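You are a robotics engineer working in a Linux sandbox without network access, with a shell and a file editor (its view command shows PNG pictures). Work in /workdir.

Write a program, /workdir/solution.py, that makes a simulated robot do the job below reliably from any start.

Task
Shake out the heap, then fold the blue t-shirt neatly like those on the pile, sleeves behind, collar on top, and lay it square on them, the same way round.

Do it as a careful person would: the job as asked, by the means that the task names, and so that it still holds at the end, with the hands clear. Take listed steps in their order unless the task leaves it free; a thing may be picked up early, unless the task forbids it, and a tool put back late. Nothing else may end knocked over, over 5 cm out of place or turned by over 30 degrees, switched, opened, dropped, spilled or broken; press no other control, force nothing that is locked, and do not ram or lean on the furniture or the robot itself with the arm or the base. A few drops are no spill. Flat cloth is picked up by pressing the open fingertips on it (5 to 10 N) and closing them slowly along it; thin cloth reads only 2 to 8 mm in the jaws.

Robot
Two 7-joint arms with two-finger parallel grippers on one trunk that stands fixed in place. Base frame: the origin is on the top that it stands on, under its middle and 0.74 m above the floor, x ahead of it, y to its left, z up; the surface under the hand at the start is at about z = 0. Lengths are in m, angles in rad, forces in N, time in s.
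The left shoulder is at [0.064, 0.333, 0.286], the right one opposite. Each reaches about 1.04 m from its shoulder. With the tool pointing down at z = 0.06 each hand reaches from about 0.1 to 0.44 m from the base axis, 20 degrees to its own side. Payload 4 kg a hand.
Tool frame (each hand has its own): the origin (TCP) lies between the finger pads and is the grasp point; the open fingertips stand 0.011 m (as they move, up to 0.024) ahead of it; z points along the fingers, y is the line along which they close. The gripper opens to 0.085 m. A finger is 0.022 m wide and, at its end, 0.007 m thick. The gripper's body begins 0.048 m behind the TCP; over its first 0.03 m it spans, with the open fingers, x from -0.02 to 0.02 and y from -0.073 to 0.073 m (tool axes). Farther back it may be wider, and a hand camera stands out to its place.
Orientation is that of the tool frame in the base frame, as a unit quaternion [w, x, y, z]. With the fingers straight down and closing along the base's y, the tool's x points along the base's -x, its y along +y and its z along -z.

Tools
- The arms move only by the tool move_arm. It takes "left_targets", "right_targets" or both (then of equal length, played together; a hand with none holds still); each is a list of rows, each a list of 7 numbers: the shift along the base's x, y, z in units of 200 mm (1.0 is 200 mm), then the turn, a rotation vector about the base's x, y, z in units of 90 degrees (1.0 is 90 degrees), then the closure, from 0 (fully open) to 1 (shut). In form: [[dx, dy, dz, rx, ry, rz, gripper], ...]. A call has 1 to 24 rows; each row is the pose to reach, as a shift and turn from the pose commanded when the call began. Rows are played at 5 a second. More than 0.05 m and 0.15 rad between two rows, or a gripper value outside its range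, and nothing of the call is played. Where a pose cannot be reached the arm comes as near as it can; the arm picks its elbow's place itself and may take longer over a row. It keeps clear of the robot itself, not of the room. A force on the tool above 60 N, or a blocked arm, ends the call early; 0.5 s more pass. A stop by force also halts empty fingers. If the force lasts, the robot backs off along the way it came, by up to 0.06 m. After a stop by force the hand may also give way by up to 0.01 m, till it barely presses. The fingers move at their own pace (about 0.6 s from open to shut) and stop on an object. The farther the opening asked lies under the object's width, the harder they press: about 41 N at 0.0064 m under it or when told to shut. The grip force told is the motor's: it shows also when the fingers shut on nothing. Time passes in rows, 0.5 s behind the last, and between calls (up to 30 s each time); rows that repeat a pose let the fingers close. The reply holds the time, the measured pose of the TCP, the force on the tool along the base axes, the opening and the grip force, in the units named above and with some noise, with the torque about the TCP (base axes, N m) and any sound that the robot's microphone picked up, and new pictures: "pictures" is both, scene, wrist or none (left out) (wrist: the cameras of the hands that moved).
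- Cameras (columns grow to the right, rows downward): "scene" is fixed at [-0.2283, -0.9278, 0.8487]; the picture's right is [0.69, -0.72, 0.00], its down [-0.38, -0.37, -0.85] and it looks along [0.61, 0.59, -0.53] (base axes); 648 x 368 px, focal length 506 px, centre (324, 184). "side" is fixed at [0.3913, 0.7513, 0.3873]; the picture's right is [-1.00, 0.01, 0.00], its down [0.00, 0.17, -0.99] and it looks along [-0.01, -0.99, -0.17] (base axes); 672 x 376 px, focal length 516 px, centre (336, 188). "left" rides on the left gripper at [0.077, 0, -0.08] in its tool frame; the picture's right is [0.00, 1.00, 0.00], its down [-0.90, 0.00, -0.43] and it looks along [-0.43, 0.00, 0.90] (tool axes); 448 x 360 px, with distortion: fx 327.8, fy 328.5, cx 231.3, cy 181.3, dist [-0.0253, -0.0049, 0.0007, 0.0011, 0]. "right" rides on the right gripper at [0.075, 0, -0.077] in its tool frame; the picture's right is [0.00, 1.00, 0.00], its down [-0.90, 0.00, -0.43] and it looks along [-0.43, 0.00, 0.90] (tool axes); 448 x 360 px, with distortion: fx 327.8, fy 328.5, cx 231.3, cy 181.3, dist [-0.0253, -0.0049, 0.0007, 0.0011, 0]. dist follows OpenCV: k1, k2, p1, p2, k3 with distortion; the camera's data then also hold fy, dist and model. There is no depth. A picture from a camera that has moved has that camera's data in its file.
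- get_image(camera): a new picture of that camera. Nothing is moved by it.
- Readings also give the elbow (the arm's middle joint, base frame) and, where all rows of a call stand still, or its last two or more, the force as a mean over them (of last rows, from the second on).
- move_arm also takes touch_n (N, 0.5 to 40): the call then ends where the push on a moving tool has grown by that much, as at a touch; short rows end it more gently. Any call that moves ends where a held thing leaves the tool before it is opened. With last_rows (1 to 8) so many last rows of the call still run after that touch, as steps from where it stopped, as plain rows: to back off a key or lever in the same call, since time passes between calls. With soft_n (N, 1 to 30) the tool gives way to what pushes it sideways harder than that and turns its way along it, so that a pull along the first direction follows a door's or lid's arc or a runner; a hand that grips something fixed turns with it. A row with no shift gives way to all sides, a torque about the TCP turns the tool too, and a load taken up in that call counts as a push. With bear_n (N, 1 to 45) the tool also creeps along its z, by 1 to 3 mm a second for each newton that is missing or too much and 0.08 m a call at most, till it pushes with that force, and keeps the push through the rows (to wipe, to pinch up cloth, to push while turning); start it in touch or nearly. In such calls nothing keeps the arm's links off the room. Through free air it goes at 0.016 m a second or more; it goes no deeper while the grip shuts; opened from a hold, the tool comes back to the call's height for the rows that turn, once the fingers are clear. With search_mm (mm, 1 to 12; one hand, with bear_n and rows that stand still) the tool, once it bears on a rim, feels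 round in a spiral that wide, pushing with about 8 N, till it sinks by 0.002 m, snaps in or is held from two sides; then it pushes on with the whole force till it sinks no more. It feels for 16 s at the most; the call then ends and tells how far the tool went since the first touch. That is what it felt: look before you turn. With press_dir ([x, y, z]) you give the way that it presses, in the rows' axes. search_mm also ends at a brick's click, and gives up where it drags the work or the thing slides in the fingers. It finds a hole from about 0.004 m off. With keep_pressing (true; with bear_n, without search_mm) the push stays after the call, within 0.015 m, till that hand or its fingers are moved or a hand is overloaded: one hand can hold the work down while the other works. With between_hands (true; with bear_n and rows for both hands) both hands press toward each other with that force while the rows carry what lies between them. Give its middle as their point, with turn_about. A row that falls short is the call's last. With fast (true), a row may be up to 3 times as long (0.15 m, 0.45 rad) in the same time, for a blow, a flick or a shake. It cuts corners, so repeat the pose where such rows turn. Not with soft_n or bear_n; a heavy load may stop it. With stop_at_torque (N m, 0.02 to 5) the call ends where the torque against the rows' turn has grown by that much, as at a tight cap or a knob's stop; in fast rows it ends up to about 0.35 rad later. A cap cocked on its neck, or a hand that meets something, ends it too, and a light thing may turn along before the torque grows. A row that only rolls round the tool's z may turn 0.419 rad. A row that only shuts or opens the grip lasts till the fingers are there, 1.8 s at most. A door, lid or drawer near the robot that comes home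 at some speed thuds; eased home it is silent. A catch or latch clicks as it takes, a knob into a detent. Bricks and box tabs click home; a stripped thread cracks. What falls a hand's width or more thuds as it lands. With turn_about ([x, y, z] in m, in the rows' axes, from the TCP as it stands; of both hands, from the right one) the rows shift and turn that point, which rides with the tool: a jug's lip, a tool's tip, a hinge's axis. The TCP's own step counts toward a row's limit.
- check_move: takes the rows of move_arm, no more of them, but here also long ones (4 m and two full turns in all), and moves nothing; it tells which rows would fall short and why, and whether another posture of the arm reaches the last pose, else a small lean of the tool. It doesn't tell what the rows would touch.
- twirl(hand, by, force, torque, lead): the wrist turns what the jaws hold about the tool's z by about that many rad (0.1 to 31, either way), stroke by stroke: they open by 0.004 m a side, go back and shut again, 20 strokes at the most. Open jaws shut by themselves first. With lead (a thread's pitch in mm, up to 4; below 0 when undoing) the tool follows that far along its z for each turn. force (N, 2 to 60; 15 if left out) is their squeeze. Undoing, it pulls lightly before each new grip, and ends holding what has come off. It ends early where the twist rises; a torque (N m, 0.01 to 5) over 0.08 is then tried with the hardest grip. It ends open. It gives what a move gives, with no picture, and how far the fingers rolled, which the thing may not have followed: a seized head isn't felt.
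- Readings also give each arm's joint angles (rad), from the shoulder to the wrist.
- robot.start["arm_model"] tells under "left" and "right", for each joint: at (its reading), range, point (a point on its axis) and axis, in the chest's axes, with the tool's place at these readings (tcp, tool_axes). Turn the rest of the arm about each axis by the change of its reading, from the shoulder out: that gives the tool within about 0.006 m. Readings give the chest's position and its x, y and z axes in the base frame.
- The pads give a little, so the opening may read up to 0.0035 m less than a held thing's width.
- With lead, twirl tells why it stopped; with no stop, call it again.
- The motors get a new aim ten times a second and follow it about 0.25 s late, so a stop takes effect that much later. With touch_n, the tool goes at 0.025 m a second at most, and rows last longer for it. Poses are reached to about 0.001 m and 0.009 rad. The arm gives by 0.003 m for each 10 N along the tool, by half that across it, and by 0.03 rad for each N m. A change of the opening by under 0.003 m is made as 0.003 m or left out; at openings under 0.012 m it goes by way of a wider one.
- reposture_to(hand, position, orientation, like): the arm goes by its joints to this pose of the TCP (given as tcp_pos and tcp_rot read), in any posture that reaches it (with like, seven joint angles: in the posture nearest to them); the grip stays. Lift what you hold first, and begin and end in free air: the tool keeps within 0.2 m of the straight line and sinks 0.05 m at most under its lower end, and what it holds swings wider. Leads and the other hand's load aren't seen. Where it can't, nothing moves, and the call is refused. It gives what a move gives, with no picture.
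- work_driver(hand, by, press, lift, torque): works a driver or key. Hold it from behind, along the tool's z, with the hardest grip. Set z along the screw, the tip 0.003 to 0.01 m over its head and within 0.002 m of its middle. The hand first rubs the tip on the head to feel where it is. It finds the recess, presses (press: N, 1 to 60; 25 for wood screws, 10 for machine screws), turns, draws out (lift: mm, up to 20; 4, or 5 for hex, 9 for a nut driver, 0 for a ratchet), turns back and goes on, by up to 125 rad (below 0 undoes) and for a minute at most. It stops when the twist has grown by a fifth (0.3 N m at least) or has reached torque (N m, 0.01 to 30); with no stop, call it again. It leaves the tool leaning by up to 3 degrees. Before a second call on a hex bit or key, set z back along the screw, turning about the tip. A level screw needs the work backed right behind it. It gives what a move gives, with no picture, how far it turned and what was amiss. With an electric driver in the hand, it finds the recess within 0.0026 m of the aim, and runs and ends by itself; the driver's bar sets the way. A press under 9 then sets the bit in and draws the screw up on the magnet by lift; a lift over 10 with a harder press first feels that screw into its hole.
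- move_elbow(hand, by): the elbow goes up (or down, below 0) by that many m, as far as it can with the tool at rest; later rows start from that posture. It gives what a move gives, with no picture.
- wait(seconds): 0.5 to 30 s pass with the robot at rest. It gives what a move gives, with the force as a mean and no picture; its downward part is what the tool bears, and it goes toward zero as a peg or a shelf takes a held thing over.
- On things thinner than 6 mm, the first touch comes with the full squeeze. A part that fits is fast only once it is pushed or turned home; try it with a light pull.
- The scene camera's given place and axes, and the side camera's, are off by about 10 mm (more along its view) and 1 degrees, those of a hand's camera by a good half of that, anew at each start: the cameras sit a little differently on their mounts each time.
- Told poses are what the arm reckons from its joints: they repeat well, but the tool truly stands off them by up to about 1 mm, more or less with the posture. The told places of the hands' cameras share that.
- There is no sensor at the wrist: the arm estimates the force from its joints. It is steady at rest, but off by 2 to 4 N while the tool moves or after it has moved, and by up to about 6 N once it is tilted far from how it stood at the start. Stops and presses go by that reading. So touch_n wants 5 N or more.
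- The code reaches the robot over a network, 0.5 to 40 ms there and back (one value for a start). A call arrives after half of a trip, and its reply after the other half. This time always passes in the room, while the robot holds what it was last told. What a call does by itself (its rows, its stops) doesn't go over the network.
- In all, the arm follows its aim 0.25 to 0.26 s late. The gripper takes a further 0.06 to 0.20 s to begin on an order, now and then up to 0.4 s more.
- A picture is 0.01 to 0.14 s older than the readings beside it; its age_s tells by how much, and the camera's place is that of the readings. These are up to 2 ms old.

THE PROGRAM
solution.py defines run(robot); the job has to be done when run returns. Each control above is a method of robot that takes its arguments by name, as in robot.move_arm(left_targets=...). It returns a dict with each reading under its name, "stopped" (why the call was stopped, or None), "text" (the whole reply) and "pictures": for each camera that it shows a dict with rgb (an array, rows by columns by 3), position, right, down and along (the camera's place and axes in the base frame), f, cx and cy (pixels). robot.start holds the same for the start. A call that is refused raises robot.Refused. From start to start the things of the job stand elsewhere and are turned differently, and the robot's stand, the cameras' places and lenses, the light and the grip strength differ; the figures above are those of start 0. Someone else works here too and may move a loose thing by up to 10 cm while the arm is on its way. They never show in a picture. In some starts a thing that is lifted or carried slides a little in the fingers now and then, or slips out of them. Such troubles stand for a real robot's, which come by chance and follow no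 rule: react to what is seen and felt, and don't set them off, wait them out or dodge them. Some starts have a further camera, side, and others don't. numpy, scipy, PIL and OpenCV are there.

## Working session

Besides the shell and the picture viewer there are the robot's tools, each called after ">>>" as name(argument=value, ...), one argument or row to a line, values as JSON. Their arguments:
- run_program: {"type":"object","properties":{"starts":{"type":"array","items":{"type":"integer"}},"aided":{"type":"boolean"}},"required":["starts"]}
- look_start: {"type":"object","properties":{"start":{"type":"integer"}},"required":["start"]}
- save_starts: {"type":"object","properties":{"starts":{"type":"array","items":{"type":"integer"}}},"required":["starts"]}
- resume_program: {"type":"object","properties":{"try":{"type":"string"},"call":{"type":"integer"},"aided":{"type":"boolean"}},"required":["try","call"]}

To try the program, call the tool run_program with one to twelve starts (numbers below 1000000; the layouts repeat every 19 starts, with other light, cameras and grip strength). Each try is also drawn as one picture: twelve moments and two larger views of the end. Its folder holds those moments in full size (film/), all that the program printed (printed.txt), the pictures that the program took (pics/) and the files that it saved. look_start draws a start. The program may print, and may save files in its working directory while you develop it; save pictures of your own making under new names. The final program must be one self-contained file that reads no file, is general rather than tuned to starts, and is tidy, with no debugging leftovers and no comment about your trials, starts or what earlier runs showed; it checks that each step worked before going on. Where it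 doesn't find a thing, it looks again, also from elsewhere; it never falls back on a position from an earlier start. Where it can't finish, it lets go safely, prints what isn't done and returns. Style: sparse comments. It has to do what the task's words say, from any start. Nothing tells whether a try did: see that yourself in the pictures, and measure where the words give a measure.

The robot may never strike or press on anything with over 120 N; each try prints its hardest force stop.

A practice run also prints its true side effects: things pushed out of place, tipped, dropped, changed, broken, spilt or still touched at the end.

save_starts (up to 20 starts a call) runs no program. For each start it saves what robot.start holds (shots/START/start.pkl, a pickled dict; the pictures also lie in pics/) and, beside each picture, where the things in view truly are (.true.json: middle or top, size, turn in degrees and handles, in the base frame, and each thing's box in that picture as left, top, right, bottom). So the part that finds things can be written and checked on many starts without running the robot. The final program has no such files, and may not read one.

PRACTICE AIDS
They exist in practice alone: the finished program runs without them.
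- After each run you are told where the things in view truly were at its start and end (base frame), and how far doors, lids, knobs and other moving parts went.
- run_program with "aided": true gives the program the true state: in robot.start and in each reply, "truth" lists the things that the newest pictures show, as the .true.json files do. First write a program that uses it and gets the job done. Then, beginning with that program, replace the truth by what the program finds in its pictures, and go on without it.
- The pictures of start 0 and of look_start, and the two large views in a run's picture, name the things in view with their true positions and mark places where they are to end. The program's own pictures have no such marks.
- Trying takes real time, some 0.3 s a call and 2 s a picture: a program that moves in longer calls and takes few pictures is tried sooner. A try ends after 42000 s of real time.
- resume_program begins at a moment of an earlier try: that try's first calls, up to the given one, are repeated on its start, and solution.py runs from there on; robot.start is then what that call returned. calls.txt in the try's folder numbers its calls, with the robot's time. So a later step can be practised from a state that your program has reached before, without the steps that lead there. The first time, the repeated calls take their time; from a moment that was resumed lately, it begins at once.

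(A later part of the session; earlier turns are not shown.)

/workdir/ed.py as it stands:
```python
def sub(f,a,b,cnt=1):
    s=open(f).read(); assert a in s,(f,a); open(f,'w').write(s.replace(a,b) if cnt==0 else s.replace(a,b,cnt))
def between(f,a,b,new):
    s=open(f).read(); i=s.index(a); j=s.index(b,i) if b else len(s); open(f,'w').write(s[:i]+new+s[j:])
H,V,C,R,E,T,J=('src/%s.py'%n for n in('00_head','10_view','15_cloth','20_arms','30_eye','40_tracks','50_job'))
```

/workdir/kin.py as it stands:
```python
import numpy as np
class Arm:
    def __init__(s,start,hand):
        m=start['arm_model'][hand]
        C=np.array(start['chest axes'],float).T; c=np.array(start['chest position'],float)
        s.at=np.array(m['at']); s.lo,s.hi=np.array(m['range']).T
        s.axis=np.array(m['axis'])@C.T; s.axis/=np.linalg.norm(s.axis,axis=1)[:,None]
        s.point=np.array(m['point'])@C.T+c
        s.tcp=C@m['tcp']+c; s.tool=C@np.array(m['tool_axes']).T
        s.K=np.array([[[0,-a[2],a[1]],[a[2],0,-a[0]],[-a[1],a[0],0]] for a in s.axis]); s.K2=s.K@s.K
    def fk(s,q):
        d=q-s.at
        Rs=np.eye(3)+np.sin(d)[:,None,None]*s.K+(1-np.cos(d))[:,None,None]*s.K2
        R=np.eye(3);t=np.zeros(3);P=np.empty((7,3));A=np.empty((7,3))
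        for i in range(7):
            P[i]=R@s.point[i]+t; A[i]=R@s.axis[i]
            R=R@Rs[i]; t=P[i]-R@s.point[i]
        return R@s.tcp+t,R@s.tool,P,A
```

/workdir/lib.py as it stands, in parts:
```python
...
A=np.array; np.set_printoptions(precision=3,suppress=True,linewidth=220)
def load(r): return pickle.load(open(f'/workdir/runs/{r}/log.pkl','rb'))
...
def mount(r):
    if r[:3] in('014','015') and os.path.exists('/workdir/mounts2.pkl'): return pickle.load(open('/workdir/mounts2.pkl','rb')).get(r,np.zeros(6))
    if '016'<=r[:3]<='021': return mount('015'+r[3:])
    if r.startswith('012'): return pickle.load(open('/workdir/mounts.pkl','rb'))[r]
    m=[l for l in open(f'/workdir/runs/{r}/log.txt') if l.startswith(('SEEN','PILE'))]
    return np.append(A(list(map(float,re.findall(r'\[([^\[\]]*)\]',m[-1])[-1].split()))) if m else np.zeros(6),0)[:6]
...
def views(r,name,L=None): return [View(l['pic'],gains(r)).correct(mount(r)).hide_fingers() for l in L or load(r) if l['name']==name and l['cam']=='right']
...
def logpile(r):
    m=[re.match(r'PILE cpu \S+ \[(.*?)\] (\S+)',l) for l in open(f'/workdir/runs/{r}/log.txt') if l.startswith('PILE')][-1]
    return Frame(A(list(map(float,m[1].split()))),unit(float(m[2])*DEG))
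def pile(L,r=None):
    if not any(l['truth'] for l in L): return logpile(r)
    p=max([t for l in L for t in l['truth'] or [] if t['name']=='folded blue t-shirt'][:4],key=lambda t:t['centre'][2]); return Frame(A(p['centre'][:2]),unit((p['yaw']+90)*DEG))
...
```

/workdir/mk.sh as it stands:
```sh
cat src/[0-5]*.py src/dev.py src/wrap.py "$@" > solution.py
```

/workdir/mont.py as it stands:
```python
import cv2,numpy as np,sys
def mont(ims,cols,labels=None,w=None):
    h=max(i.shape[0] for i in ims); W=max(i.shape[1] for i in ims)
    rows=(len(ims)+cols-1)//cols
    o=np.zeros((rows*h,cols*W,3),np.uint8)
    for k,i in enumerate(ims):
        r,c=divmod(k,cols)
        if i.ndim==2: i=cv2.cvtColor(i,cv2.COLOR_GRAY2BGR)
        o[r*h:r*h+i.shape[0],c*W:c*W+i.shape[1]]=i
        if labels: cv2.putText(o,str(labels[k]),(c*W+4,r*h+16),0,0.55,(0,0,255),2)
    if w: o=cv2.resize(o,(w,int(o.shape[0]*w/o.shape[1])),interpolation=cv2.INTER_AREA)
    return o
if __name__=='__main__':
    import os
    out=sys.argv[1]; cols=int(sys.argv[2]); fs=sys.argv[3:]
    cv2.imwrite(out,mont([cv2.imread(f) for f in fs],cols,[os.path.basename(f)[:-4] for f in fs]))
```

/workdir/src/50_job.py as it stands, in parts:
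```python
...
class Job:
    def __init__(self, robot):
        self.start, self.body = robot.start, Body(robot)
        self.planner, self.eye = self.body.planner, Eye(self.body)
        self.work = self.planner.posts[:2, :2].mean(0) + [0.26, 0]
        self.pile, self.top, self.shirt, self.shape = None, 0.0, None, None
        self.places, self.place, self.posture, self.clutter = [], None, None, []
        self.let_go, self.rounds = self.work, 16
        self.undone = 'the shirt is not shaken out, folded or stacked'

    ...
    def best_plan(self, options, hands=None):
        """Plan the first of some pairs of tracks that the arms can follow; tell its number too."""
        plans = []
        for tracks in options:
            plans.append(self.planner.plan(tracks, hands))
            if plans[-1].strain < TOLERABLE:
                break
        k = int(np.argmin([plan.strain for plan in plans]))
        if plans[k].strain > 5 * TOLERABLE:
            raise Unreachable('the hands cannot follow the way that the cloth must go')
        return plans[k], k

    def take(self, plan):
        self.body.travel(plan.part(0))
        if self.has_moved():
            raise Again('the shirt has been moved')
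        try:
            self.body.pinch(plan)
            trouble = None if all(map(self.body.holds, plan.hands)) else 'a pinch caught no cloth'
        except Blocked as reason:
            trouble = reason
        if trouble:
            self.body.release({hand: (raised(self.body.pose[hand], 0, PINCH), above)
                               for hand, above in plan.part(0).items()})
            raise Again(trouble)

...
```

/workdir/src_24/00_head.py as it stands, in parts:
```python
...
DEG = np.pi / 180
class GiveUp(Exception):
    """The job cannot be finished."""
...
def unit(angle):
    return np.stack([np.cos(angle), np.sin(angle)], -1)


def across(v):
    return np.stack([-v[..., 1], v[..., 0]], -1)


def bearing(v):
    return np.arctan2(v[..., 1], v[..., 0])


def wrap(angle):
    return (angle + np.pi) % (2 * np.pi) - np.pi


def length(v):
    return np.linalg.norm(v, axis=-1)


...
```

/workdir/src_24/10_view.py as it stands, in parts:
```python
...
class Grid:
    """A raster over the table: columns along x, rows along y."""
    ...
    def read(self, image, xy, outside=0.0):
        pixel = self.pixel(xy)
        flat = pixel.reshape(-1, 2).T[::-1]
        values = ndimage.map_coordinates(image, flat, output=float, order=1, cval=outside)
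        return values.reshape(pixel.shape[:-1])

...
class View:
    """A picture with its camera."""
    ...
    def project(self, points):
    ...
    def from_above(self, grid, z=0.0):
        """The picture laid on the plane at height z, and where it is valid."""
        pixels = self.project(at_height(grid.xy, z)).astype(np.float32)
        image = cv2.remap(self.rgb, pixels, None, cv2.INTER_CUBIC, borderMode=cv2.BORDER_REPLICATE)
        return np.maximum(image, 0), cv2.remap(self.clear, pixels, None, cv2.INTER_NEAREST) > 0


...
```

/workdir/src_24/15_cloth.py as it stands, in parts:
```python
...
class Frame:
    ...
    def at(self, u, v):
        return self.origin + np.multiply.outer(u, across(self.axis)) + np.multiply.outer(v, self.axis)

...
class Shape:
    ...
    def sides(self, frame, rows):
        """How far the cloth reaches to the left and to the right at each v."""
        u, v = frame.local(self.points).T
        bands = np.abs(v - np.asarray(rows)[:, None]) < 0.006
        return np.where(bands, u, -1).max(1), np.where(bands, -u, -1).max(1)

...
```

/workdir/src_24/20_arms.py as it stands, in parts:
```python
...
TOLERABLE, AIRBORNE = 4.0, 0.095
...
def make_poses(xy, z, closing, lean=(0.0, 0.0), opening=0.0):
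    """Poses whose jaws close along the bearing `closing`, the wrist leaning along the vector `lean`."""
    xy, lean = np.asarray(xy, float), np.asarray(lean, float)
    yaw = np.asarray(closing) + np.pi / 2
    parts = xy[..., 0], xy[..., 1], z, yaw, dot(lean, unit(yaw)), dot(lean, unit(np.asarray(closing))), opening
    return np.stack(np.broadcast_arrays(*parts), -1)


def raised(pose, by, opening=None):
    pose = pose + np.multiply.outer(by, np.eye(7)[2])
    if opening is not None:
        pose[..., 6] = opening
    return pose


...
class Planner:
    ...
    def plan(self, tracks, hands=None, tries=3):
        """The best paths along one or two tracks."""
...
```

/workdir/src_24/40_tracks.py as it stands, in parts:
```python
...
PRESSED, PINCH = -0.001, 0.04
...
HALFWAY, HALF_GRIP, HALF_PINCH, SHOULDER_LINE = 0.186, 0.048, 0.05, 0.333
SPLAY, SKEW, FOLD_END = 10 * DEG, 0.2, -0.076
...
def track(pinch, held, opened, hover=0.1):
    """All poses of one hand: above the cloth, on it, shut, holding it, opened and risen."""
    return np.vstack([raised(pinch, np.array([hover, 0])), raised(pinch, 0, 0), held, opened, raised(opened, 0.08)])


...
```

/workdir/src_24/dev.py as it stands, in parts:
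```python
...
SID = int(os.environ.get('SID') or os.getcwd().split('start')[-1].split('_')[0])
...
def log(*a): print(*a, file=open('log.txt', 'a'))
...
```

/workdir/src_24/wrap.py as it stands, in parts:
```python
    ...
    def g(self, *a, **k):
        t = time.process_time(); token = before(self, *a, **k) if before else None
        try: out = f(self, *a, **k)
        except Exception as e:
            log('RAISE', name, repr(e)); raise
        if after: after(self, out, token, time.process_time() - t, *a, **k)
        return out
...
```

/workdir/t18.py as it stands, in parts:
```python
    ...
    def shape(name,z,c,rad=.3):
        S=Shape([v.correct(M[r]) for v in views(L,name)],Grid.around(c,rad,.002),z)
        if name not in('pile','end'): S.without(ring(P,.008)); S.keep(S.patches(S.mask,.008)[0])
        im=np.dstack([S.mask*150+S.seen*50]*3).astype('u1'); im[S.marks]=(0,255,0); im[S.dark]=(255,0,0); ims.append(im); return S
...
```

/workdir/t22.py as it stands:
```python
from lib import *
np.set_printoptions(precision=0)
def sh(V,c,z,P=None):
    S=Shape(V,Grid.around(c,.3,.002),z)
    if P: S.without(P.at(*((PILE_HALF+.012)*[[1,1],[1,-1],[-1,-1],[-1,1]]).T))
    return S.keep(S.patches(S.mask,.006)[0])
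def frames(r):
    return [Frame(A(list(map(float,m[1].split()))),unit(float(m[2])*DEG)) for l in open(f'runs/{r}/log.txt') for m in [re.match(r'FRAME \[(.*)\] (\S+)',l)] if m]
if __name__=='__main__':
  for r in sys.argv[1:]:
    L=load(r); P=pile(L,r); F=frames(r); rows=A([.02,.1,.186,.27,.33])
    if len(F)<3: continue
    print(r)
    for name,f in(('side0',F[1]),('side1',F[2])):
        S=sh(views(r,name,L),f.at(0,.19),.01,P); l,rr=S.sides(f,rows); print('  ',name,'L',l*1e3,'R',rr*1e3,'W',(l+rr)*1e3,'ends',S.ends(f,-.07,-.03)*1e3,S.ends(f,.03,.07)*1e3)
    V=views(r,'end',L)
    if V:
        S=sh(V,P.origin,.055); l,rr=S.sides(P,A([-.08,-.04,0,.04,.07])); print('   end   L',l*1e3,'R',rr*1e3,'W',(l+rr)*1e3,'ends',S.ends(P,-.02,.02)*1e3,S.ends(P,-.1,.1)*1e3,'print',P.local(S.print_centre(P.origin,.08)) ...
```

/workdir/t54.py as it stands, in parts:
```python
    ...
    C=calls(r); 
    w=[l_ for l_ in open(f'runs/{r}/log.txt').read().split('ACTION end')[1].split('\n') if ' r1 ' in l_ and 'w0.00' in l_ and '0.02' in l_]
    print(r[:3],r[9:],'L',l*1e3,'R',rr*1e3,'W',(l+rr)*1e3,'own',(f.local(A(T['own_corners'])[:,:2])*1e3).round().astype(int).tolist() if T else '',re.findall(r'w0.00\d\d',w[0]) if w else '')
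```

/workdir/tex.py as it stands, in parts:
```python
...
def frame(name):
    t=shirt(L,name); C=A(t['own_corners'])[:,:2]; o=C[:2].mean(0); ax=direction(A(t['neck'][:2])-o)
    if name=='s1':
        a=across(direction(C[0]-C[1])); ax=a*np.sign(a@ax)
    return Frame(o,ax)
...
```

View /workdir/v/a.png

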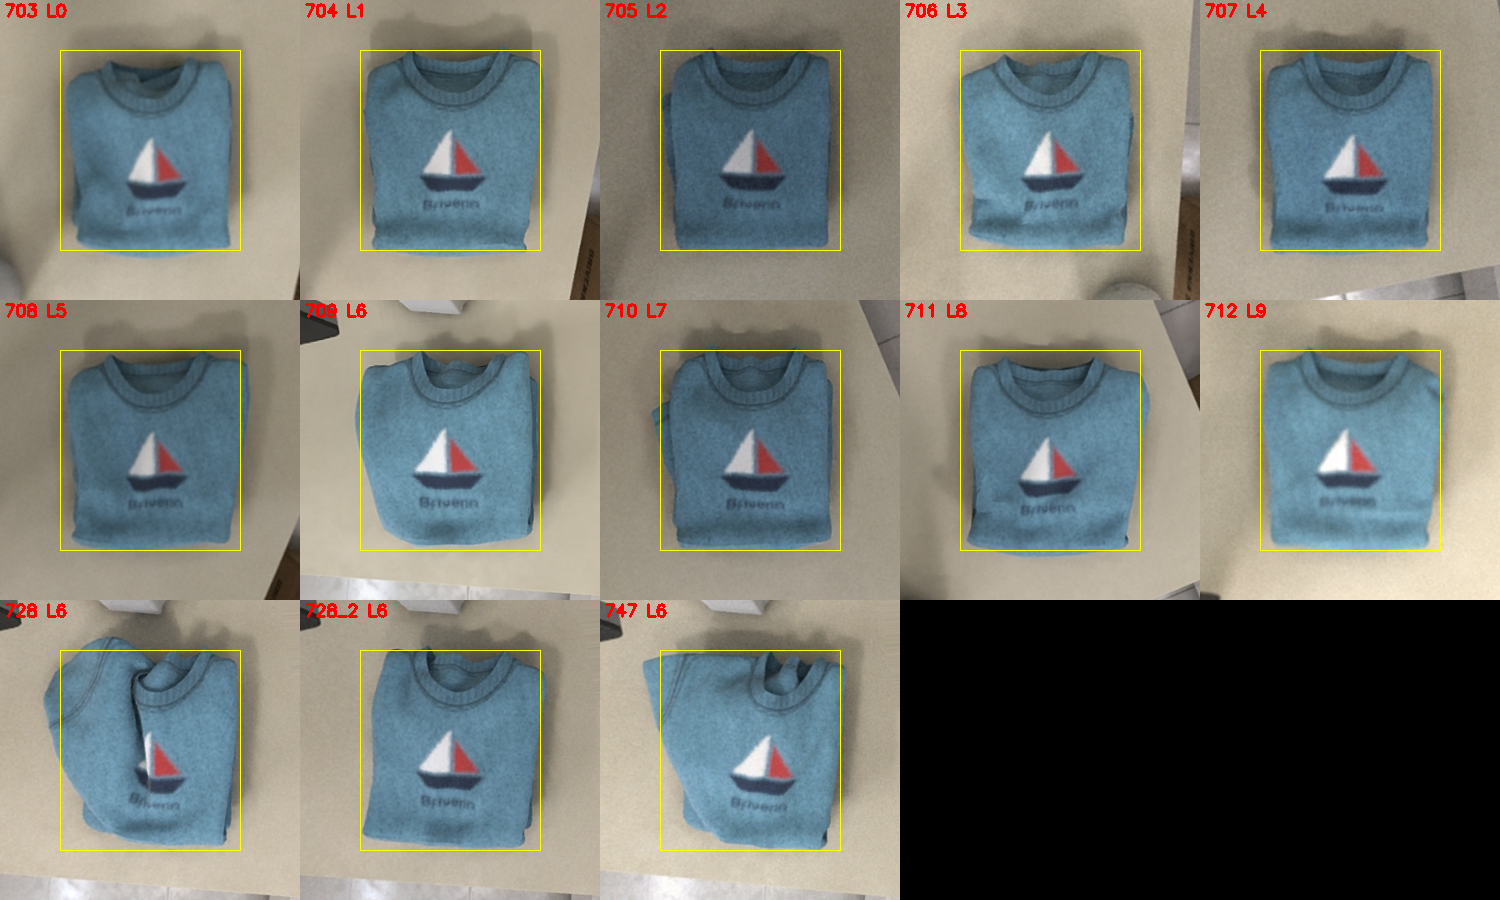

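```bash
cd /workdir && cat > t73.py <<'E'
from lib import *
from t22 import sh,frames
np.set_printoptions(precision=0)
ims=[];lab=[]
for a in sys.argv[1:]:
    r,k=(a.split(':')+['0'])[:2]; k=int(k); suf='' if k==0 else '_%d'%(k+1)
    L=load(r); F=frames(r)[3*k:3*k+3]; rows=A([.02,.1,.186,.27,.33]); out=[]
    for name,f in(('side0'+suf,F[1]),('side1'+suf,F[2])):
        V=views(r,name,L); S=sh(V,f.at(0,.19),.01,logpile(r)); l,rr=S.sides(f,rows); out+=[name,'L',l*1e3,'R',rr*1e3]
        M=A([-across(f.axis),f.axis]); g=Grid((-.17,-.03),(.12,.41),.0012); g.xy=f.origin+g.xy@M
        im=np.zeros((*g.shape,3),'u1')
        for v in V[:2][::-1]:
            i,ok=v.from_above(g,.01); im[ok]=np.clip(i[ok],0,255)[:,::-1]
        ims.append(np.ascontiguousarray(im[::-1])); lab.append(r[9:]+name)
    w=[l_ for l_ in open(f'runs/{r}/log.txt').read().split('ACTION end'+suf+'\n')[1].split('FAULTS')[0].split('\n') if 'w0.00' in l_.split('| r')[-1]]
    print(a,*out,[re.findall(r'w0.00\d\d',x.split('| r')[-1]) for x in w[:3]])
H=max(i.shape[0] for i in ims); n=len(ims)//2
for i,t in zip(ims,lab): cv2.putText(i,t,(4,16),0,.55,(0,0,255),2)
cv2.imwrite('v/a.png',np.vstack([np.hstack(ims[0::2]),np.hstack(ims[1::2])]))
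E
python3 t73.py 023_start652 023_start671 023_start690 024_start709 024_start728 024_start728:1 024_start747; grep -n -B6 -A4 "arm was blocked" runs/024_start747/log.txt | cut -c1-330 | head -60
```

```text
023_start652 side0 L [135. 143. 144. 185. 161.] R [58. 59. 60. 63. 63.] side1 L [71. 69. 70. 71. 73.] R [75. 75. 74. 75. 75.] [['w0.0052'], ['w0.0044'], ['w0.0040']]
023_start671 side0 L [148. 144. 144. 188. 178.] R [61. 62. 66. 66. 62.] side1 L [75. 77. 78. 79. 80.] R [71. 71. 70. 74. 72.] [['w0.0079'], ['w0.0043'], ['w0.0036']]
023_start690 side0 L [145. 144. 144. 192. 167.] R [61. 64. 66. 67. 63.] side1 L [77. 77. 78. 77. 79.] R [64. 63. 64. 66. 66.] [['w0.0072'], ['w0.0064'], ['w0.0060']]
024_start709 side0 L [140. 144. 144. 194. 166.] R [68. 64. 64. 66. 64.] side1 L [69. 73. 72. 71. 73.] R [77. 76. 76. 77. 74.] [['w0.0080'], ['w0.0038'], ['w0.0038']]
024_start728 side0 L [143. 145. 146. 191. 173.] R [60. 63. 64. 65. 63.] side1 L [71. 72. 72. 74. 75.] R [75. 76. 76. 79. 77.] [['w0.0061'], ['w0.0050'], ['w0.0050']]
024_start728:1 side0_2 L [143. 145. 142. 160. 176.] R [63. 64. 64. 62. 64.] side1_2 L [63. 64. 64. 65. 67.] R [81. 82. 80. 82. 85.] [['w0.0065'], ['w0.0043'], ['w0.0043']]
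024_start747 side0 L [145. 144. 144. 186. 163.] R [61. 62. 62. 60. 57.] side1 L [78. 77. 76. 75. 76.] R [72. 73. 74. 71. 69.] [['w0.0059'], ['w0.0043'], ['w0.0041']]
428-#329 t=809.8 reposture r0 2.1s/6 | l [ 0.281 -0.038  0.141] F[1 1 2] w0.0383 q[ 0.8  0.4 -0.   2.  -0.5  0.6  1.5] 
429-#330 t=812.6 move_arm r7 2.8s/7 | l [ 0.219 -0.046  0.162] F[0 0 3] w0.0383 q[ 0.8  0.4 -0.1  2.  -0.5  0.7  1.6] | r [0.135 0.148 0.177] F[-2 -1 -1] w0.0440 q[ 1.4  0.5 -0.2  1.7  0.3  0.9 -2.8] 
430-#331 t=814.0 move_arm r2 1.4s/3 | l [ 0.261 -0.034  0.14 ] F[2 0 2] w0.0383 q[ 0.7  0.4 -0.1  2.  -0.6  0.7  1.6] | r [0.205 0.171 0.141] F[-2  0  0] w0.0400 q[ 1.3  0.6 -0.1  1.7  0.2  0.8 -2.8] 
431-MOVED False
432-#334 t=816.0 reposture r0 2.0s/4 | l [ 0.26  -0.033  0.139] F[2 1 2] w0.0383 q[ 1.   0.4  0.3  2.  -0.8  0.8  1.8] 
433-#335 t=818.1 reposture r0 2.1s/5 | r [0.205 0.171 0.141] F[-1  0  0] w0.0400 q[ 1.6  0.6  0.4  1.7 -0.2  0.8 -2.5] 
434:#336 t=819.7 move_arm r4 1.6s/17 | l [ 0.261 -0.031  0.029] F[0 2 6] w0.0383 q[ 0.4  0.8 -0.4  2.2 -1.1  0.2  2.4] | r [0.209 0.174 0.027] F[-1  0  3] w0.0400 q[ 1.5  0.8  0.3  1.6 -0.4  0.8 -2.4] stopped in row 4 (left hand): the arm was blocked (upper arm on something outside); the commanded pose is now the measured one th
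435-#337 t=820.8 move_arm r3 1.1s/22 | l [ 0.261 -0.031  0.033] F[0 1 2] w0.0383 q[ 0.4  0.8 -0.4  2.2 -1.1  0.3  2.4] | r [0.208 0.174 0.027] F[-1  1  2] w0.0400 q[ 1.5  0.8  0.3  1.6 -0.4  0.8 -2.4]  hardest press of base, trunk or arm so far: 41 N stops so far: 1
436-#338 t=822.9 move_arm r3 2.1s/22 | l [ 0.261 -0.032  0.139] F[ 0 -1  2] w0.0383 q[ 0.9  0.4  0.2  2.  -0.7  0.7  1.8] | r [0.205 0.17  0.139] F[-2  0 -1] w0.0400 q[ 1.6  0.6  0.4  1.7 -0.2  0.8 -2.5]  hardest press of base, trunk or arm so far: 41 N stops so far: 1
437:RAISE hang Again(Blocked('stopped in row 4 (left hand): the arm was blocked (upper arm on something outside); the commanded pose is now the measured one'))
438-#339 t=829.1 move_arm r24 6.2s/18 | l [-0.107  0.13   0.267] F[0 0 1] w0.0000 q[ 1.1 -0.3 -0.9  2.1 -0.2  1.   0.7] | r [0.136 0.118 0.372] F[-2  1 -1] w0.0788 q[ 1.7  0.4  0.6  1.2 -0.3  1.7 -2.5]  hardest press of base, trunk or arm so far: 41 N stops so far: 1
439-#340 t=832.8 reposture r0 3.7s/14 | l [-0.107  0.129  0.267] F[0 2 1] w0.0000 q[ 2.3 -0.2 -0.1  2.2  0.1  1.   0.3]  hardest press of base, trunk or arm so far: 41 N stops so far: 1
440-#341 t=835.7 move_arm r8 2.9s/10 | l [-0.166  0.103  0.274] F[ 1  1 -1] w0.0000 q[ 2.2  0.1 -0.2  1.9  0.   1.2 -0. ] | r [0.266 0.011 0.449] F[-2  1  0] w0.0848 q[ 1.6  0.3  0.7  1.1 -0.1  1.8 -1.9]  hardest press of base, trunk or arm so far: 41 N stops so far: 1
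441-#343 t=839.6 move_arm r16 3.9s/11 | l [-0.166  0.103  0.274] F[ 1  1 -1] w0.0000 q[ 2.2  0.1 -0.2  1.9  0.   1.2 -0. ] | r [0.222 0.044 0.45 ] F[-1  1 -2] w0.0848 q[ 1.5  0.   0.3  1.4  0.   1.4 -0.1]  hardest press of base, trunk or arm so far: 41 N stops so far: 1
--
449-#345 t=852.5 move_arm r19 12.9s/34 | l [-0.044  0.125  0.267] F[1 1 1] w0.0181 q[ 2.4 -0.4  0.6  2.3 -0.1  1.   0.9] | r [0.223 0.012 0.517] F[-1  0  0] w0.0807 q[ 1.6  0.   0.3  1.2  0.2  1.7 -0.8]  hardest press of base, trunk or arm so far: 41 N stops so far: 1
450-#346 t=856.0 reposture r0 3.5s/8 | l [-0.043  0.125  0.267] F[0 1 1] w0.0181 q[ 1.4 -0.3 -0.1  2.3 -0.4  1.1  1.4]  hardest press of base, trunk or arm so far: 41 N stops so far: 1
451-#347 t=863.3 move_arm r24 7.3s/20 | l [ 0.195 -0.028  0.156] F[0 2 2] w0.0389 q[ 0.7  0.4 -0.2  2.1 -0.5  0.7  1.6] | r [0.09  0.09  0.348] F[-2  0  0] w0.0740 q[ 1.7  0.1  0.1  1.6  0.1  1.3 -1. ]  hardest press of base, trunk or arm so far: 41 N stops so far: 1
452-#348 t=866.6 move_arm r14 3.3s/11 | l [ 0.257 -0.03   0.14 ] F[ 1 -1  2] w0.0389 q[ 0.6  0.4 -0.2  2.  -0.5  0.7  1.6] | r [0.204 0.172 0.14 ] F[-2  0  1] w0.0405 q[ 1.7  0.6  0.5  1.7 -0.3  0.8 -2.4]  hardest press of base, trunk or arm so far: 41 N stops so far: 1
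453-MOVED False
454-#351 t=868.8 reposture r0 2.2s/5 | l [ 0.257 -0.031  0.14 ] F[1 0 2] w0.0389 q[ 1.   0.4  0.3  2.  -0.8  0.8  1.8]  hardest press of base, trunk or arm so far: 41 N stops so far: 1
455:#352 t=870.4 move_arm r4 1.6s/21 | l [ 0.257 -0.03   0.028] F[0 1 3] w0.0389 q[ 0.4  0.8 -0.4  2.2 -1.2  0.2  2.5] | r [0.206 0.175 0.027] F[-1  1  4] w0.0405 q[ 1.5  0.8  0.4  1.6 -0.4  0.8 -2.3] stopped in row 4 (left hand): the arm was blocked (upper arm on something outside); the commanded pose is now the measured one th
456-#353 t=871.6 move_arm r3 1.2s/25 | l [ 0.257 -0.029  0.032] F[1 1 3] w0.0389 q[ 0.4  0.8 -0.4  2.2 -1.1  0.3  2.5] | r [0.206 0.175 0.027] F[-1  1  4] w0.0405 q[ 1.5  0.8  0.4  1.6 -0.4  0.8 -2.3]  the left upper arm leant on something, up to 14 N hardest press of base, trunk or arm so far: 41 N stops so far: 2
457-#354 t=873.0 move_arm r3 1.4s/21 | l [ 0.257 -0.031  0.139] F[1 1 2] w0.0389 q[ 0.9  0.4  0.2  2.  -0.7  0.8  1.8] | r [0.203 0.172 0.14 ] F[-1  0 -1] w0.0405 q[ 1.7  0.6  0.5  1.7 -0.3  0.8 -2.4]  hardest press of base, trunk or arm so far: 41 N stops so far: 2
458:RAISE hang Again(Blocked('stopped in row 4 (left hand): the arm was blocked (upper arm on something outside); the commanded pose is now the measured one'))
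459-#355 t=878.9 move_arm r24 5.9s/14 | l [0.168 0.145 0.186] F[0 0 2] w0.0227 q[ 0.5 -0.1 -0.2  2.4 -0.3  0.8  1.5] | r [ 0.193 -0.051  0.291] F[-2  0  0] w0.0581 q[ 1.9 -0.   0.9  1.9 -0.1  1.2 -2.1]  hardest press of base, trunk or arm so far: 41 N stops so far: 2
460-#356 t=881.2 move_arm r6 2.3s/6 | l [0.009 0.178 0.184] F[ 1  2 -1] w0.0019 q[ 1.  -0.3 -0.8  2.4 -0.2  0.9  1.1] | r [0.165 0.095 0.441] F[-2 -1  1] w0.0640 q[ 1.6  0.4  0.9  1.1 -0.7  2.  -2.2]  hardest press of base, trunk or arm so far: 41 N stops so far: 2
461-#357 t=884.4 reposture r0 3.2s/8 | l [0.008 0.177 0.185] F[2 1 1] w0.0019 q[ 1.9 -0.2 -0.1  2.5  0.   0.9  0.8]  hardest press of base, trunk or arm so far: 41 N stops so far: 2
462-#358 t=887.4 reposture r0 3.0s/7 | r [0.164 0.096 0.442] F[-2  0  1] w0.0640 q[ 1.1  0.4  0.   1.  -0.4  1.8 -2.4]  hardest press of base, trunk or arm so far: 41 N stops so far: 2
--
473-#364 t=915.1 move_arm r9 4.6s/12 | l [0.192 0.006 0.162] F[2 0 2] w0.0284 q[ 1.1  0.2  0.3  2.4 -1.2  0.5  2. ] | r [0.173 0.052 0.478] F[ 0 -1  0] w0.0853 q[ 1.  -0.1 -0.2  1.6 -0.1  1.2 -0.2]  hardest press of base, trunk or arm so far: 41 N stops so far: 2
474-#365 t=916.7 reposture r0 1.6s/3 | l [0.192 0.006 0.162] F[0 1 4] w0.0284 q[ 0.9  0.2  0.   2.4 -1.1  0.5  1.9]  hardest press of base, trunk or arm so far: 41 N stops so far: 2
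475-#366 t=922.6 move_arm r24 5.9s/15 | l [ 0.257 -0.031  0.14 ] F[ 2 -1  3] w0.0413 q[ 0.9  0.4  0.1  2.  -0.7  0.7  1.8] | r [0.205 0.173 0.141] F[-1  0  0] w0.0400 q[ 1.4  0.6  0.   1.7  0.2  0.7 -2.8]  hardest press of base, trunk or arm so far: 41 N stops so far: 2
476-MOVED False
477-#369 t=924.0 reposture r0 1.4s/3 | l [ 0.256 -0.03   0.14 ] F[2 0 2] w0.0413 q[ 1.   0.4  0.3  2.1 -0.8  0.8  1.8]  hardest press of base, trunk or arm so far: 41 N stops so far: 2
478-#370 t=925.8 reposture r0 1.8s/4 | r [0.205 0.173 0.141] F[-1  0 -1] w0.0400 q[ 1.6  0.6  0.4  1.7 -0.2  0.8 -2.5]  hardest press of base, trunk or arm so far: 41 N stops so far: 2
479:#371 t=927.4 move_arm r4 1.6s/22 | l [ 0.256 -0.028  0.028] F[2 0 3] w0.0383 q[ 0.4  0.8 -0.4  2.2 -1.2  0.3  2.5] | r [0.209 0.176 0.027] F[-2  0  5] w0.0400 q[ 1.5  0.8  0.3  1.6 -0.4  0.7 -2.4] stopped in row 4 (left hand): the arm was blocked (upper arm on something outside); the commanded pose is now the measured one th
480-#372 t=929.1 move_arm r3 1.7s/37 | l [ 0.256 -0.028  0.032] F[1 2 2] w0.0413 q[ 0.4  0.8 -0.4  2.2 -1.2  0.3  2.5] | r [0.209 0.176 0.027] F[-2  0  4] w0.0400 q[ 1.5  0.8  0.3  1.6 -0.4  0.7 -2.4]  hardest press of base, trunk or arm so far: 41 N stops so far: 3
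481-#373 t=931.1 move_arm r3 2.0s/23 | l [ 0.258 -0.031  0.138] F[2 0 3] w0.0413 q[ 0.9  0.4  0.2  2.1 -0.8  0.7  1.8] | r [0.205 0.173 0.139] F[-1  1 -1] w0.0400 q[ 1.6  0.6  0.4  1.7 -0.2  0.7 -2.5]  hardest press of base, trunk or arm so far: 41 N stops so far: 3
482:RAISE hang Again(Blocked('stopped in row 4 (left hand): the arm was blocked (upper arm on something outside); the commanded pose is now the measured one'))
483-#374 t=937.4 move_arm r24 6.3s/15 | l [0.169 0.144 0.186] F[0 0 3] w0.0219 q[ 0.5 -0.1 -0.2  2.4 -0.3  0.8  1.5] | r [ 0.193 -0.05   0.29 ] F[-2 -1 -1] w0.0589 q[ 1.8 -0.   0.8  1.9 -0.1  1.2 -2.1]  hardest press of base, trunk or arm so far: 41 N stops so far: 3
484-#375 t=939.2 move_arm r6 1.8s/5 | l [0.011 0.177 0.183] F[-2  1  0] w0.0019 q[ 0.9 -0.3 -0.8  2.5 -0.2  0.9  1.2] | r [0.165 0.095 0.439] F[-2 -2  1] w0.0621 q[ 1.6  0.4  0.8  1.1 -0.7  2.  -2.2]  hardest press of base, trunk or arm so far: 41 N stops so far: 3
485-#376 t=942.4 reposture r0 3.2s/9 | l [0.01  0.177 0.184] F[-2  0  2] w0.0019 q[ 1.9 -0.2 -0.   2.5  0.   0.9  0.8]  hardest press of base, trunk or arm so far: 41 N stops so far: 3
486-#377 t=945.4 reposture r0 3.0s/8 | r [0.165 0.095 0.441] F[-2  0  0] w0.0621 q[ 1.1  0.4  0.   1.  -0.4  1.8 -2.4]  hardest press of base, trunk or arm so far: 41 N stops so far: 3
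```

View /workdir/v/a.png

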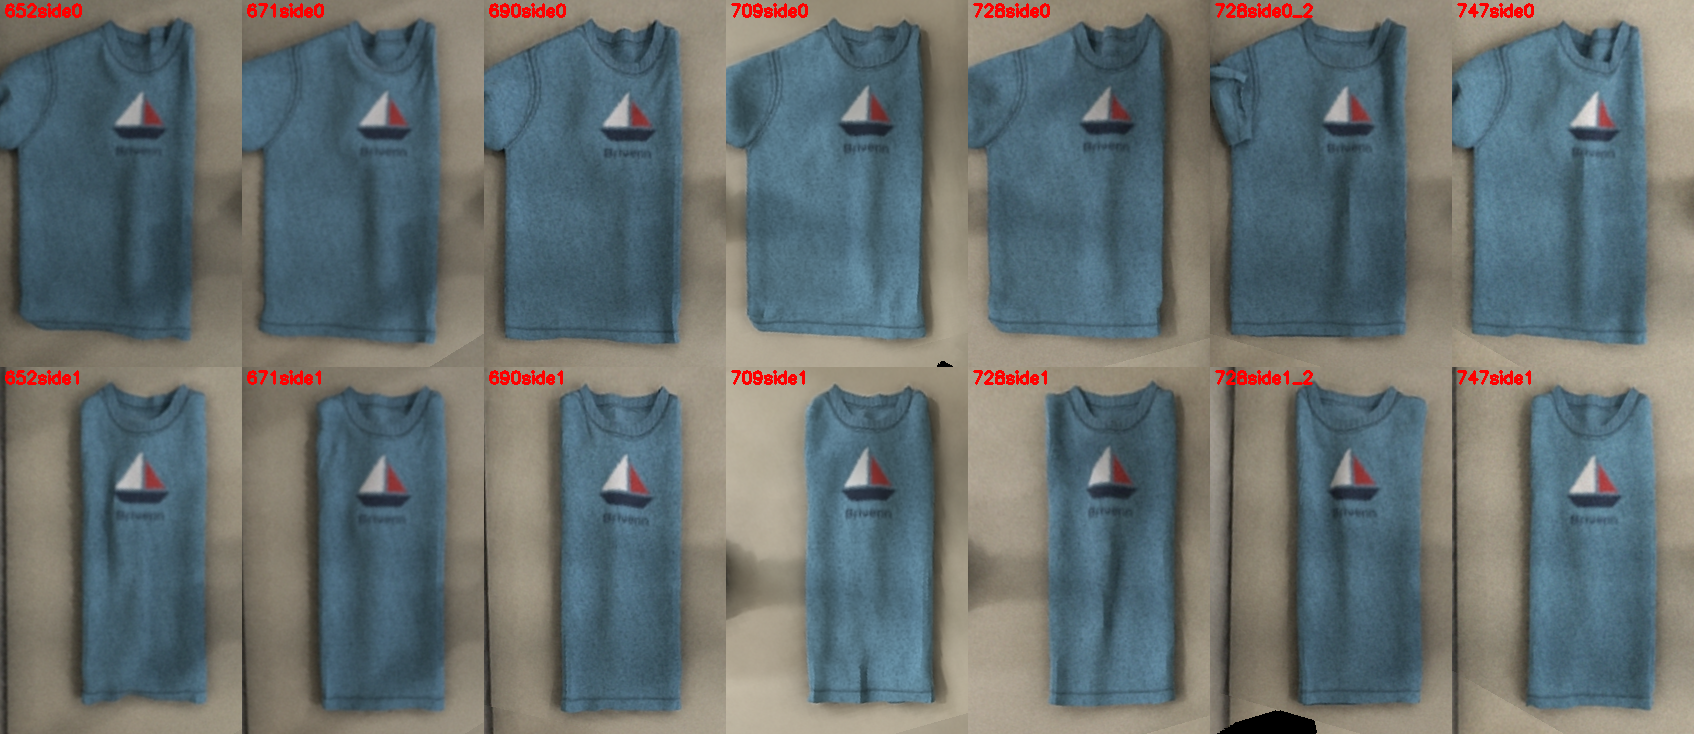

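```bash
cd /workdir && cat > t74.py <<'E'
exec(open('lib.py').read())
ims=[];lab=[]
for r in sys.argv[1:]:
    L=load(r); P=logpile(r)
    for l in L:
        if l['name'] in('endup','end_2up') and l['cam'] in('scene','side'):
            v=View(l['pic']); c=v.project(A(l['read']['right_tcp_pos'])-[0,0,.12]); d=length(v.position-A([*P.origin,.1])); h=.17*v.focal[0]/d
            if not(0<c[0]<650 and 0<c[1]<370): continue
            M=A([[190/h,0,190-c[0]*190/h],[0,190/h,190-c[1]*190/h]]); ims.append(cv2.warpAffine(l['pic']['rgb'][...,::-1].copy(),M,(380,380),flags=cv2.INTER_CUBIC)); lab.append(r[9:]+l['name']+l['cam'])
cv2.imwrite('v/a.png',mont(ims,4,lab))
E
python3 t74.py 024_start709 024_start728 024_start747 023_start652 023_start671 023_start690 022_start633; sed -n '/ACTION end$/,/FAULTS/p' runs/024_start747/log.txt | cut -c1-200 | tail -22
```

```text
#118 t=268.1 move_arm r3 1.1s/3 | l [-0.165  0.103  0.274] F[1 1 2] w0.0000 q[ 1.7  0.1 -0.7  1.9  0.1  1.2 -0.1] | r [-0.123 -0.406  0.331] F[-1 -1  0] w0.0829 q[-2.3 -0.3  0.4  2.   0.   1.4  1.7] 
FIT PILE_OUTLINE [-0.141 -0.378] 4.9 1.00
PILE cpu 0.4 [-0.141 -0.378] 4.9 0.04105761489786434 [-0.006 -0.     0.006  0.001  0.007  0.   ]
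PLAN cpu 0.1 0 ('right',) strain 0.1 cost 0.3
#120 t=274.1 move_arm r22 6.0s/14 | l [-0.174  0.128  0.277] F[0 2 2] w0.0000 q[ 1.9  0.1 -0.8  1.9  0.2  1.2 -0.3] | r [ 0.287 -0.211  0.248] F[-2  0  0] w0.0648 q[-1.2 -0.2 -1.4  2.1 -0.2  1.1  1. ]
#121 t=279.1 reposture r0 5.0s/12 | r [ 0.286 -0.211  0.248] F[-1  0  0] w0.0648 q[ 0.2 -0.  -0.2  2.1 -0.1  1.1  0.7] 
#122 t=283.4 move_arm r15 4.3s/12 | l [-0.165  0.103  0.274] F[0 2 1] w0.0000 q[ 1.7  0.1 -0.8  1.9  0.1  1.2 -0.1] | r [ 0.229 -0.03   0.14 ] F[-2 -1  0] w0.0497 q[ 0.6  0.4 -0.6  2.1  0.3  0.8  1.7]
MOVED False
#125 t=284.9 move_arm r4 1.5s/11 | r [ 0.228 -0.03   0.024] F[-1 -2 12] w0.0505 q[ 0.8  0.7 -0.4  2.2  0.6  0.4  1.5] 
#126 t=286.5 move_arm r1 1.6s/30 | r [ 0.229 -0.028  0.028] F[-1  0 12] w0.0059 q[ 0.8  0.6 -0.4  2.2  0.6  0.4  1.5] 
#127 t=290.2 move_arm r16 3.7s/67 | r [ 0.28  -0.308  0.31 ] F[-1  2 -1] w0.0043 q[-0.1 -0.2 -0.2  2.  -0.   1.3  1.9] 
#128 t=295.0 move_arm r21 4.8s/137 | r [-0.013 -0.488  0.31 ] F[-1  0 -2] w0.0041 q[-1.1 -0.3  0.7  2.1  0.2  1.5  0.9] 
#129 t=296.8 reposture r0 1.8s/29 | r [-0.013 -0.488  0.31 ] F[-1  1 -1] w0.0041 q[-1.5 -0.3  0.4  2.1  0.1  1.4  1.1] 
#130 t=298.6 reposture r0 1.8s/28 | r [-0.013 -0.488  0.311] F[-1  1 -1] w0.0041 q[-1.9 -0.2  0.1  2.   0.   1.4  1.2] 
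#131 t=300.4 move_arm r6 1.8s/39 | r [-0.05  -0.371  0.31 ] F[ 1 -1 -1] w0.0041 q[-2.2 -0.4  0.3  2.1  0.1  1.5  1. ] 
#134 t=302.8 move_arm r8 2.4s/58 | r [-0.221 -0.385  0.087] F[ 0  1 -1] w0.0041 q[-2.5  0.5  0.6  2.2 -0.4  0.8  1.9] 
#137 t=304.2 move_arm r3 1.4s/26 | r [-0.222 -0.385  0.091] F[-1  0 -1] w0.0351 q[-2.5  0.5  0.6  2.1 -0.3  0.8  1.9] 
#138 t=305.2 move_arm r2 1.0s/12 | r [-0.221 -0.385  0.168] F[-2  0 -2] w0.0351 q[-2.5  0.3  0.6  2.1 -0.2  1.   1.7] 
#139 t=306.8 move_arm r4 1.6s/3 | l [-0.165  0.103  0.274] F[0 2 1] w0.0000 q[ 1.7  0.1 -0.8  1.9  0.1  1.2 -0.1] | r [-0.134 -0.406  0.311] F[-4  0  0] w0.0853 q[-2.3 -0.3  0.5  2.1  0.   1.3  1.4] 
#141 t=311.0 move_arm r18 4.2s/11 | l [-0.154  0.1    0.274] F[1 2 0] w0.0000 q[ 1.7  0.1 -0.8  1.9  0.2  1.1 -0.2] | r [-0.142 -0.395  0.322] F[-3  0  1] w0.0853 q[-2.7 -0.3 -0.1  2.1  0.2  1.3 -1.3]
#142 t=311.8 move_arm r1 0.8s/2 | l [-0.165  0.102  0.274] F[1 2 1] w0.0000 q[ 1.7  0.1 -0.8  1.9  0.1  1.2 -0.1] | r [-0.117 -0.399  0.311] F[-2  0  0] w0.0853 q[-2.7 -0.3 -0.3  2.1  0.2  1.3 -1.5] 
FAULTS ['it is not square']
```

View /workdir/v/a.png

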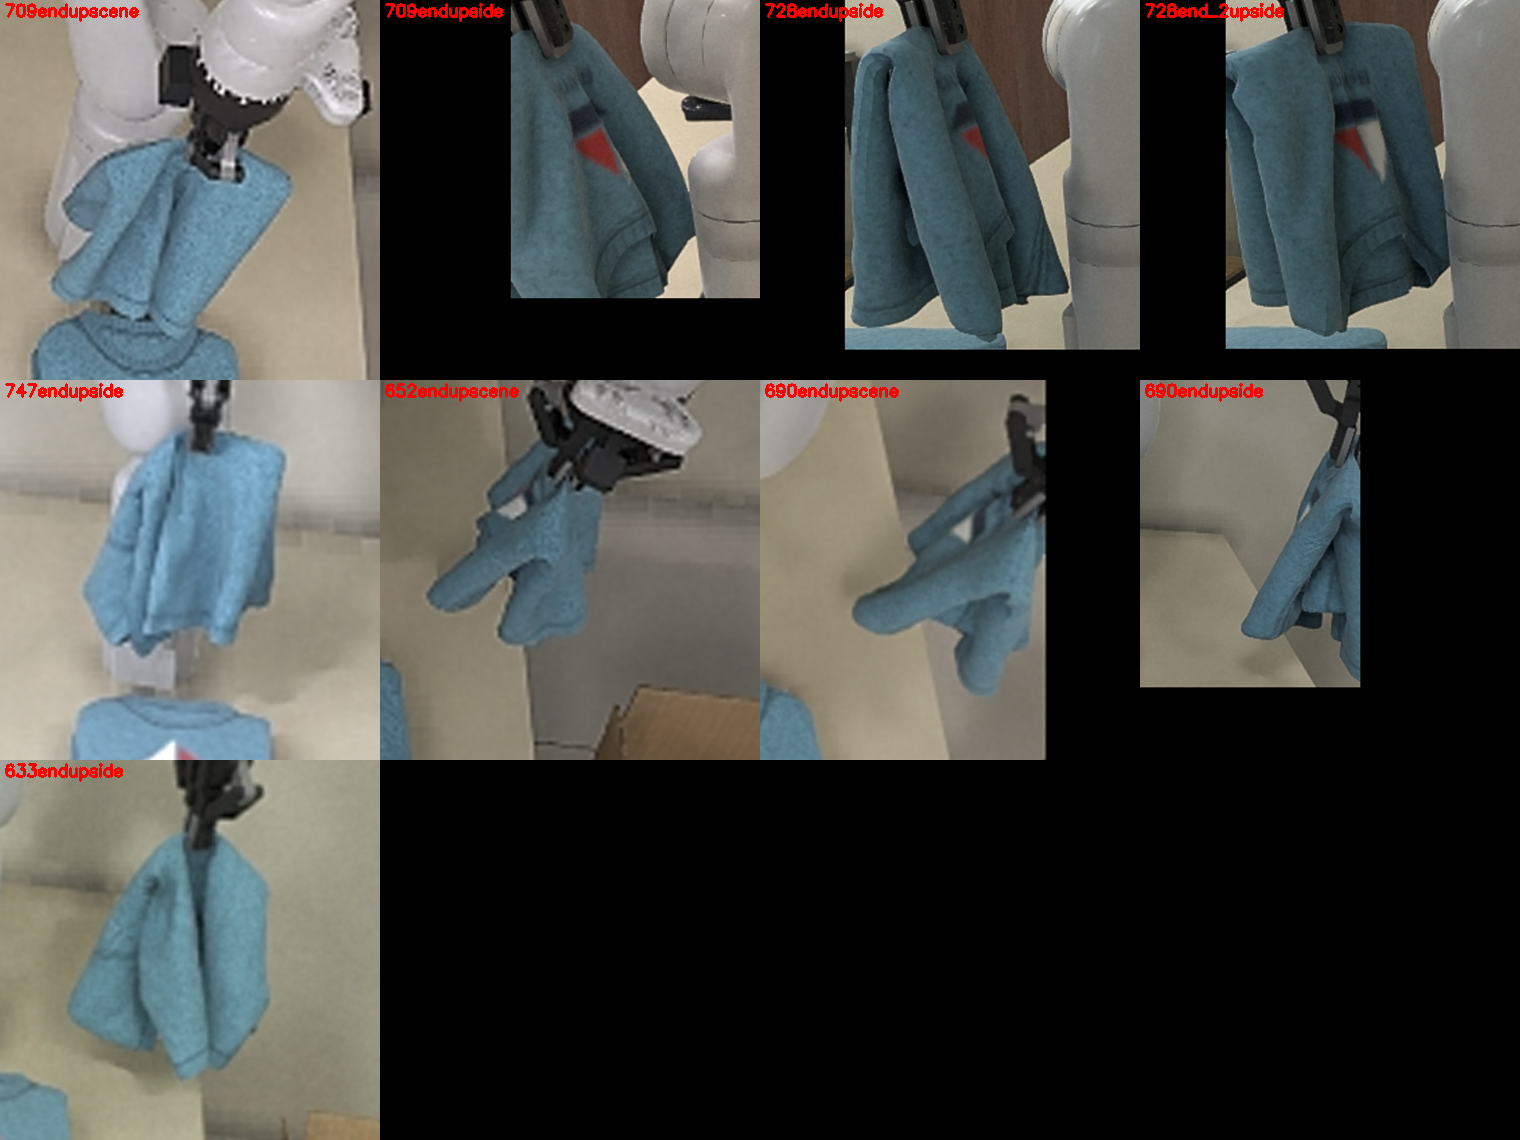

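```bash
cd /workdir && python3 - <<'E'
from ed import *
sub(J,"""        self.let_go, self.rounds = self.work, 16
""","""        self.let_go, self.rounds, self.barred = self.work, 16, []
""")
sub(J,"""            plans.append(self.planner.plan(tracks, hands))
            if plans[-1].strain < TOLERABLE:
""","""            plans.append(self.planner.plan(tracks, hands))
            if any(length(plans[-1].paths[:, 1, :3] - pinch).max() < 0.02 for pinch in self.barred):
                plans[-1].strain = np.inf
            if plans[-1].strain < TOLERABLE:
""")
sub(J,"""            trouble = reason
""","""            trouble = reason
            self.barred.append(plan.paths[:, 1, :3])
""")
E
cat > v25.py <<'E'
KIND = 'CDE'[(SID // 19) % 3]
log('KIND', KIND)
_side = side_tracks
def side_tracks(frame, side, hem=0.0, wider=0.0):
    return _side(frame, side, hem, wider - 0.005 * (side > 0))
def lone_track(frame, pile, top, base):
    deep = 0.01 * (KIND == 'D')
    closing, high = bearing(frame.axis), top + 0.245
    pinch = make_poses(frame.at(0.008, HALFWAY), PRESSED, closing, opening=HALF_PINCH + 2 * deep)
    way, z = np.array([(0.17, 0.245), (0.17, 0.215), (0.17, 0.178 - deep), (0.079 + deep / 2, 0.096 - deep / 2), (0.025 + deep, 0.06), (deep, 0.022)]).T
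    u = np.array([0, 0, 0, 0.004, 0.007, 0.008])
    if KIND == 'E':
        u = np.array([-0.09, -0.04, 0.012, 0.01, 0.008, 0.008]); z[0] = 0.22
    places = pile.at(u, way + FOLD_END)
    first, last = bearing(np.array([pinch[:2], places[0]]) - base)
    turn, shares = last - first + wrap(bearing(pile.axis) - closing - last + first), np.arange(1, 4) / 4
    held = np.vstack([raised(pinch, high, 0),
                      make_poses(base + 0.22 * unit(first + shares * (last - first)), high, closing + shares * turn),
                      make_poses(places, top + z, closing + turn, np.outer([0, 0, 0, 4, 9, 10], -DEG * pile.axis))])
    return track(pinch, held, raised(held[-1], 0.002, 0.035 + deep), hover=0.12)
def _no(self): raise GiveUp('no second try in this experiment')
Job.take_back = _no
_recover = Job.recover
def _once(self, reason):
    self.rounds = min(self.rounds, 3); return _recover(self, reason)
Job.recover = _once
E
sh mk.sh v25.py; export OMP_NUM_THREADS=1 OPENBLAS_NUM_THREADS=1; (python3 fake.py 766 785 > /tmp/a.txt 2>&1 & python3 fake.py 804 > /tmp/b.txt 2>&1; wait); cut -c1-200 /tmp/a.txt /tmp/b.txt; grep KIND /tmp/dry/{766,785,804}/log.txt
```

```text
Folding it anew: the shirt lies on the pile, but it is larger than those below.
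Stopped: no second try in this experiment.
Not done: the shirt is not neatly folded and stacked.
766 6 sim 245 s cpu 18 {'rep': 26, 'gap': (0.005, 70)} ['2.5', '3.5', '0.0', '0.0', '0.0']
Folding it anew: the shirt lies on the pile, but it is larger than those below.
Stopped: no second try in this experiment.
Not done: the shirt is not neatly folded and stacked.
785 6 sim 245 s cpu 17 {'rep': 26, 'gap': (0.005, 70)} ['2.5', '3.5', '0.0', '0.0', '0.3']
Folding it anew: the shirt lies on the pile, but it is larger than those below.
Stopped: no second try in this experiment.
Not done: the shirt is not neatly folded and stacked.
804 6 sim 245 s cpu 18 {'rep': 26, 'gap': (0.005, 70)} ['2.5', '3.5', '0.0', '0.0', '0.0']
/tmp/dry/766/log.txt:KIND D
/tmp/dry/785/log.txt:KIND E
/tmp/dry/804/log.txt:KIND C
```

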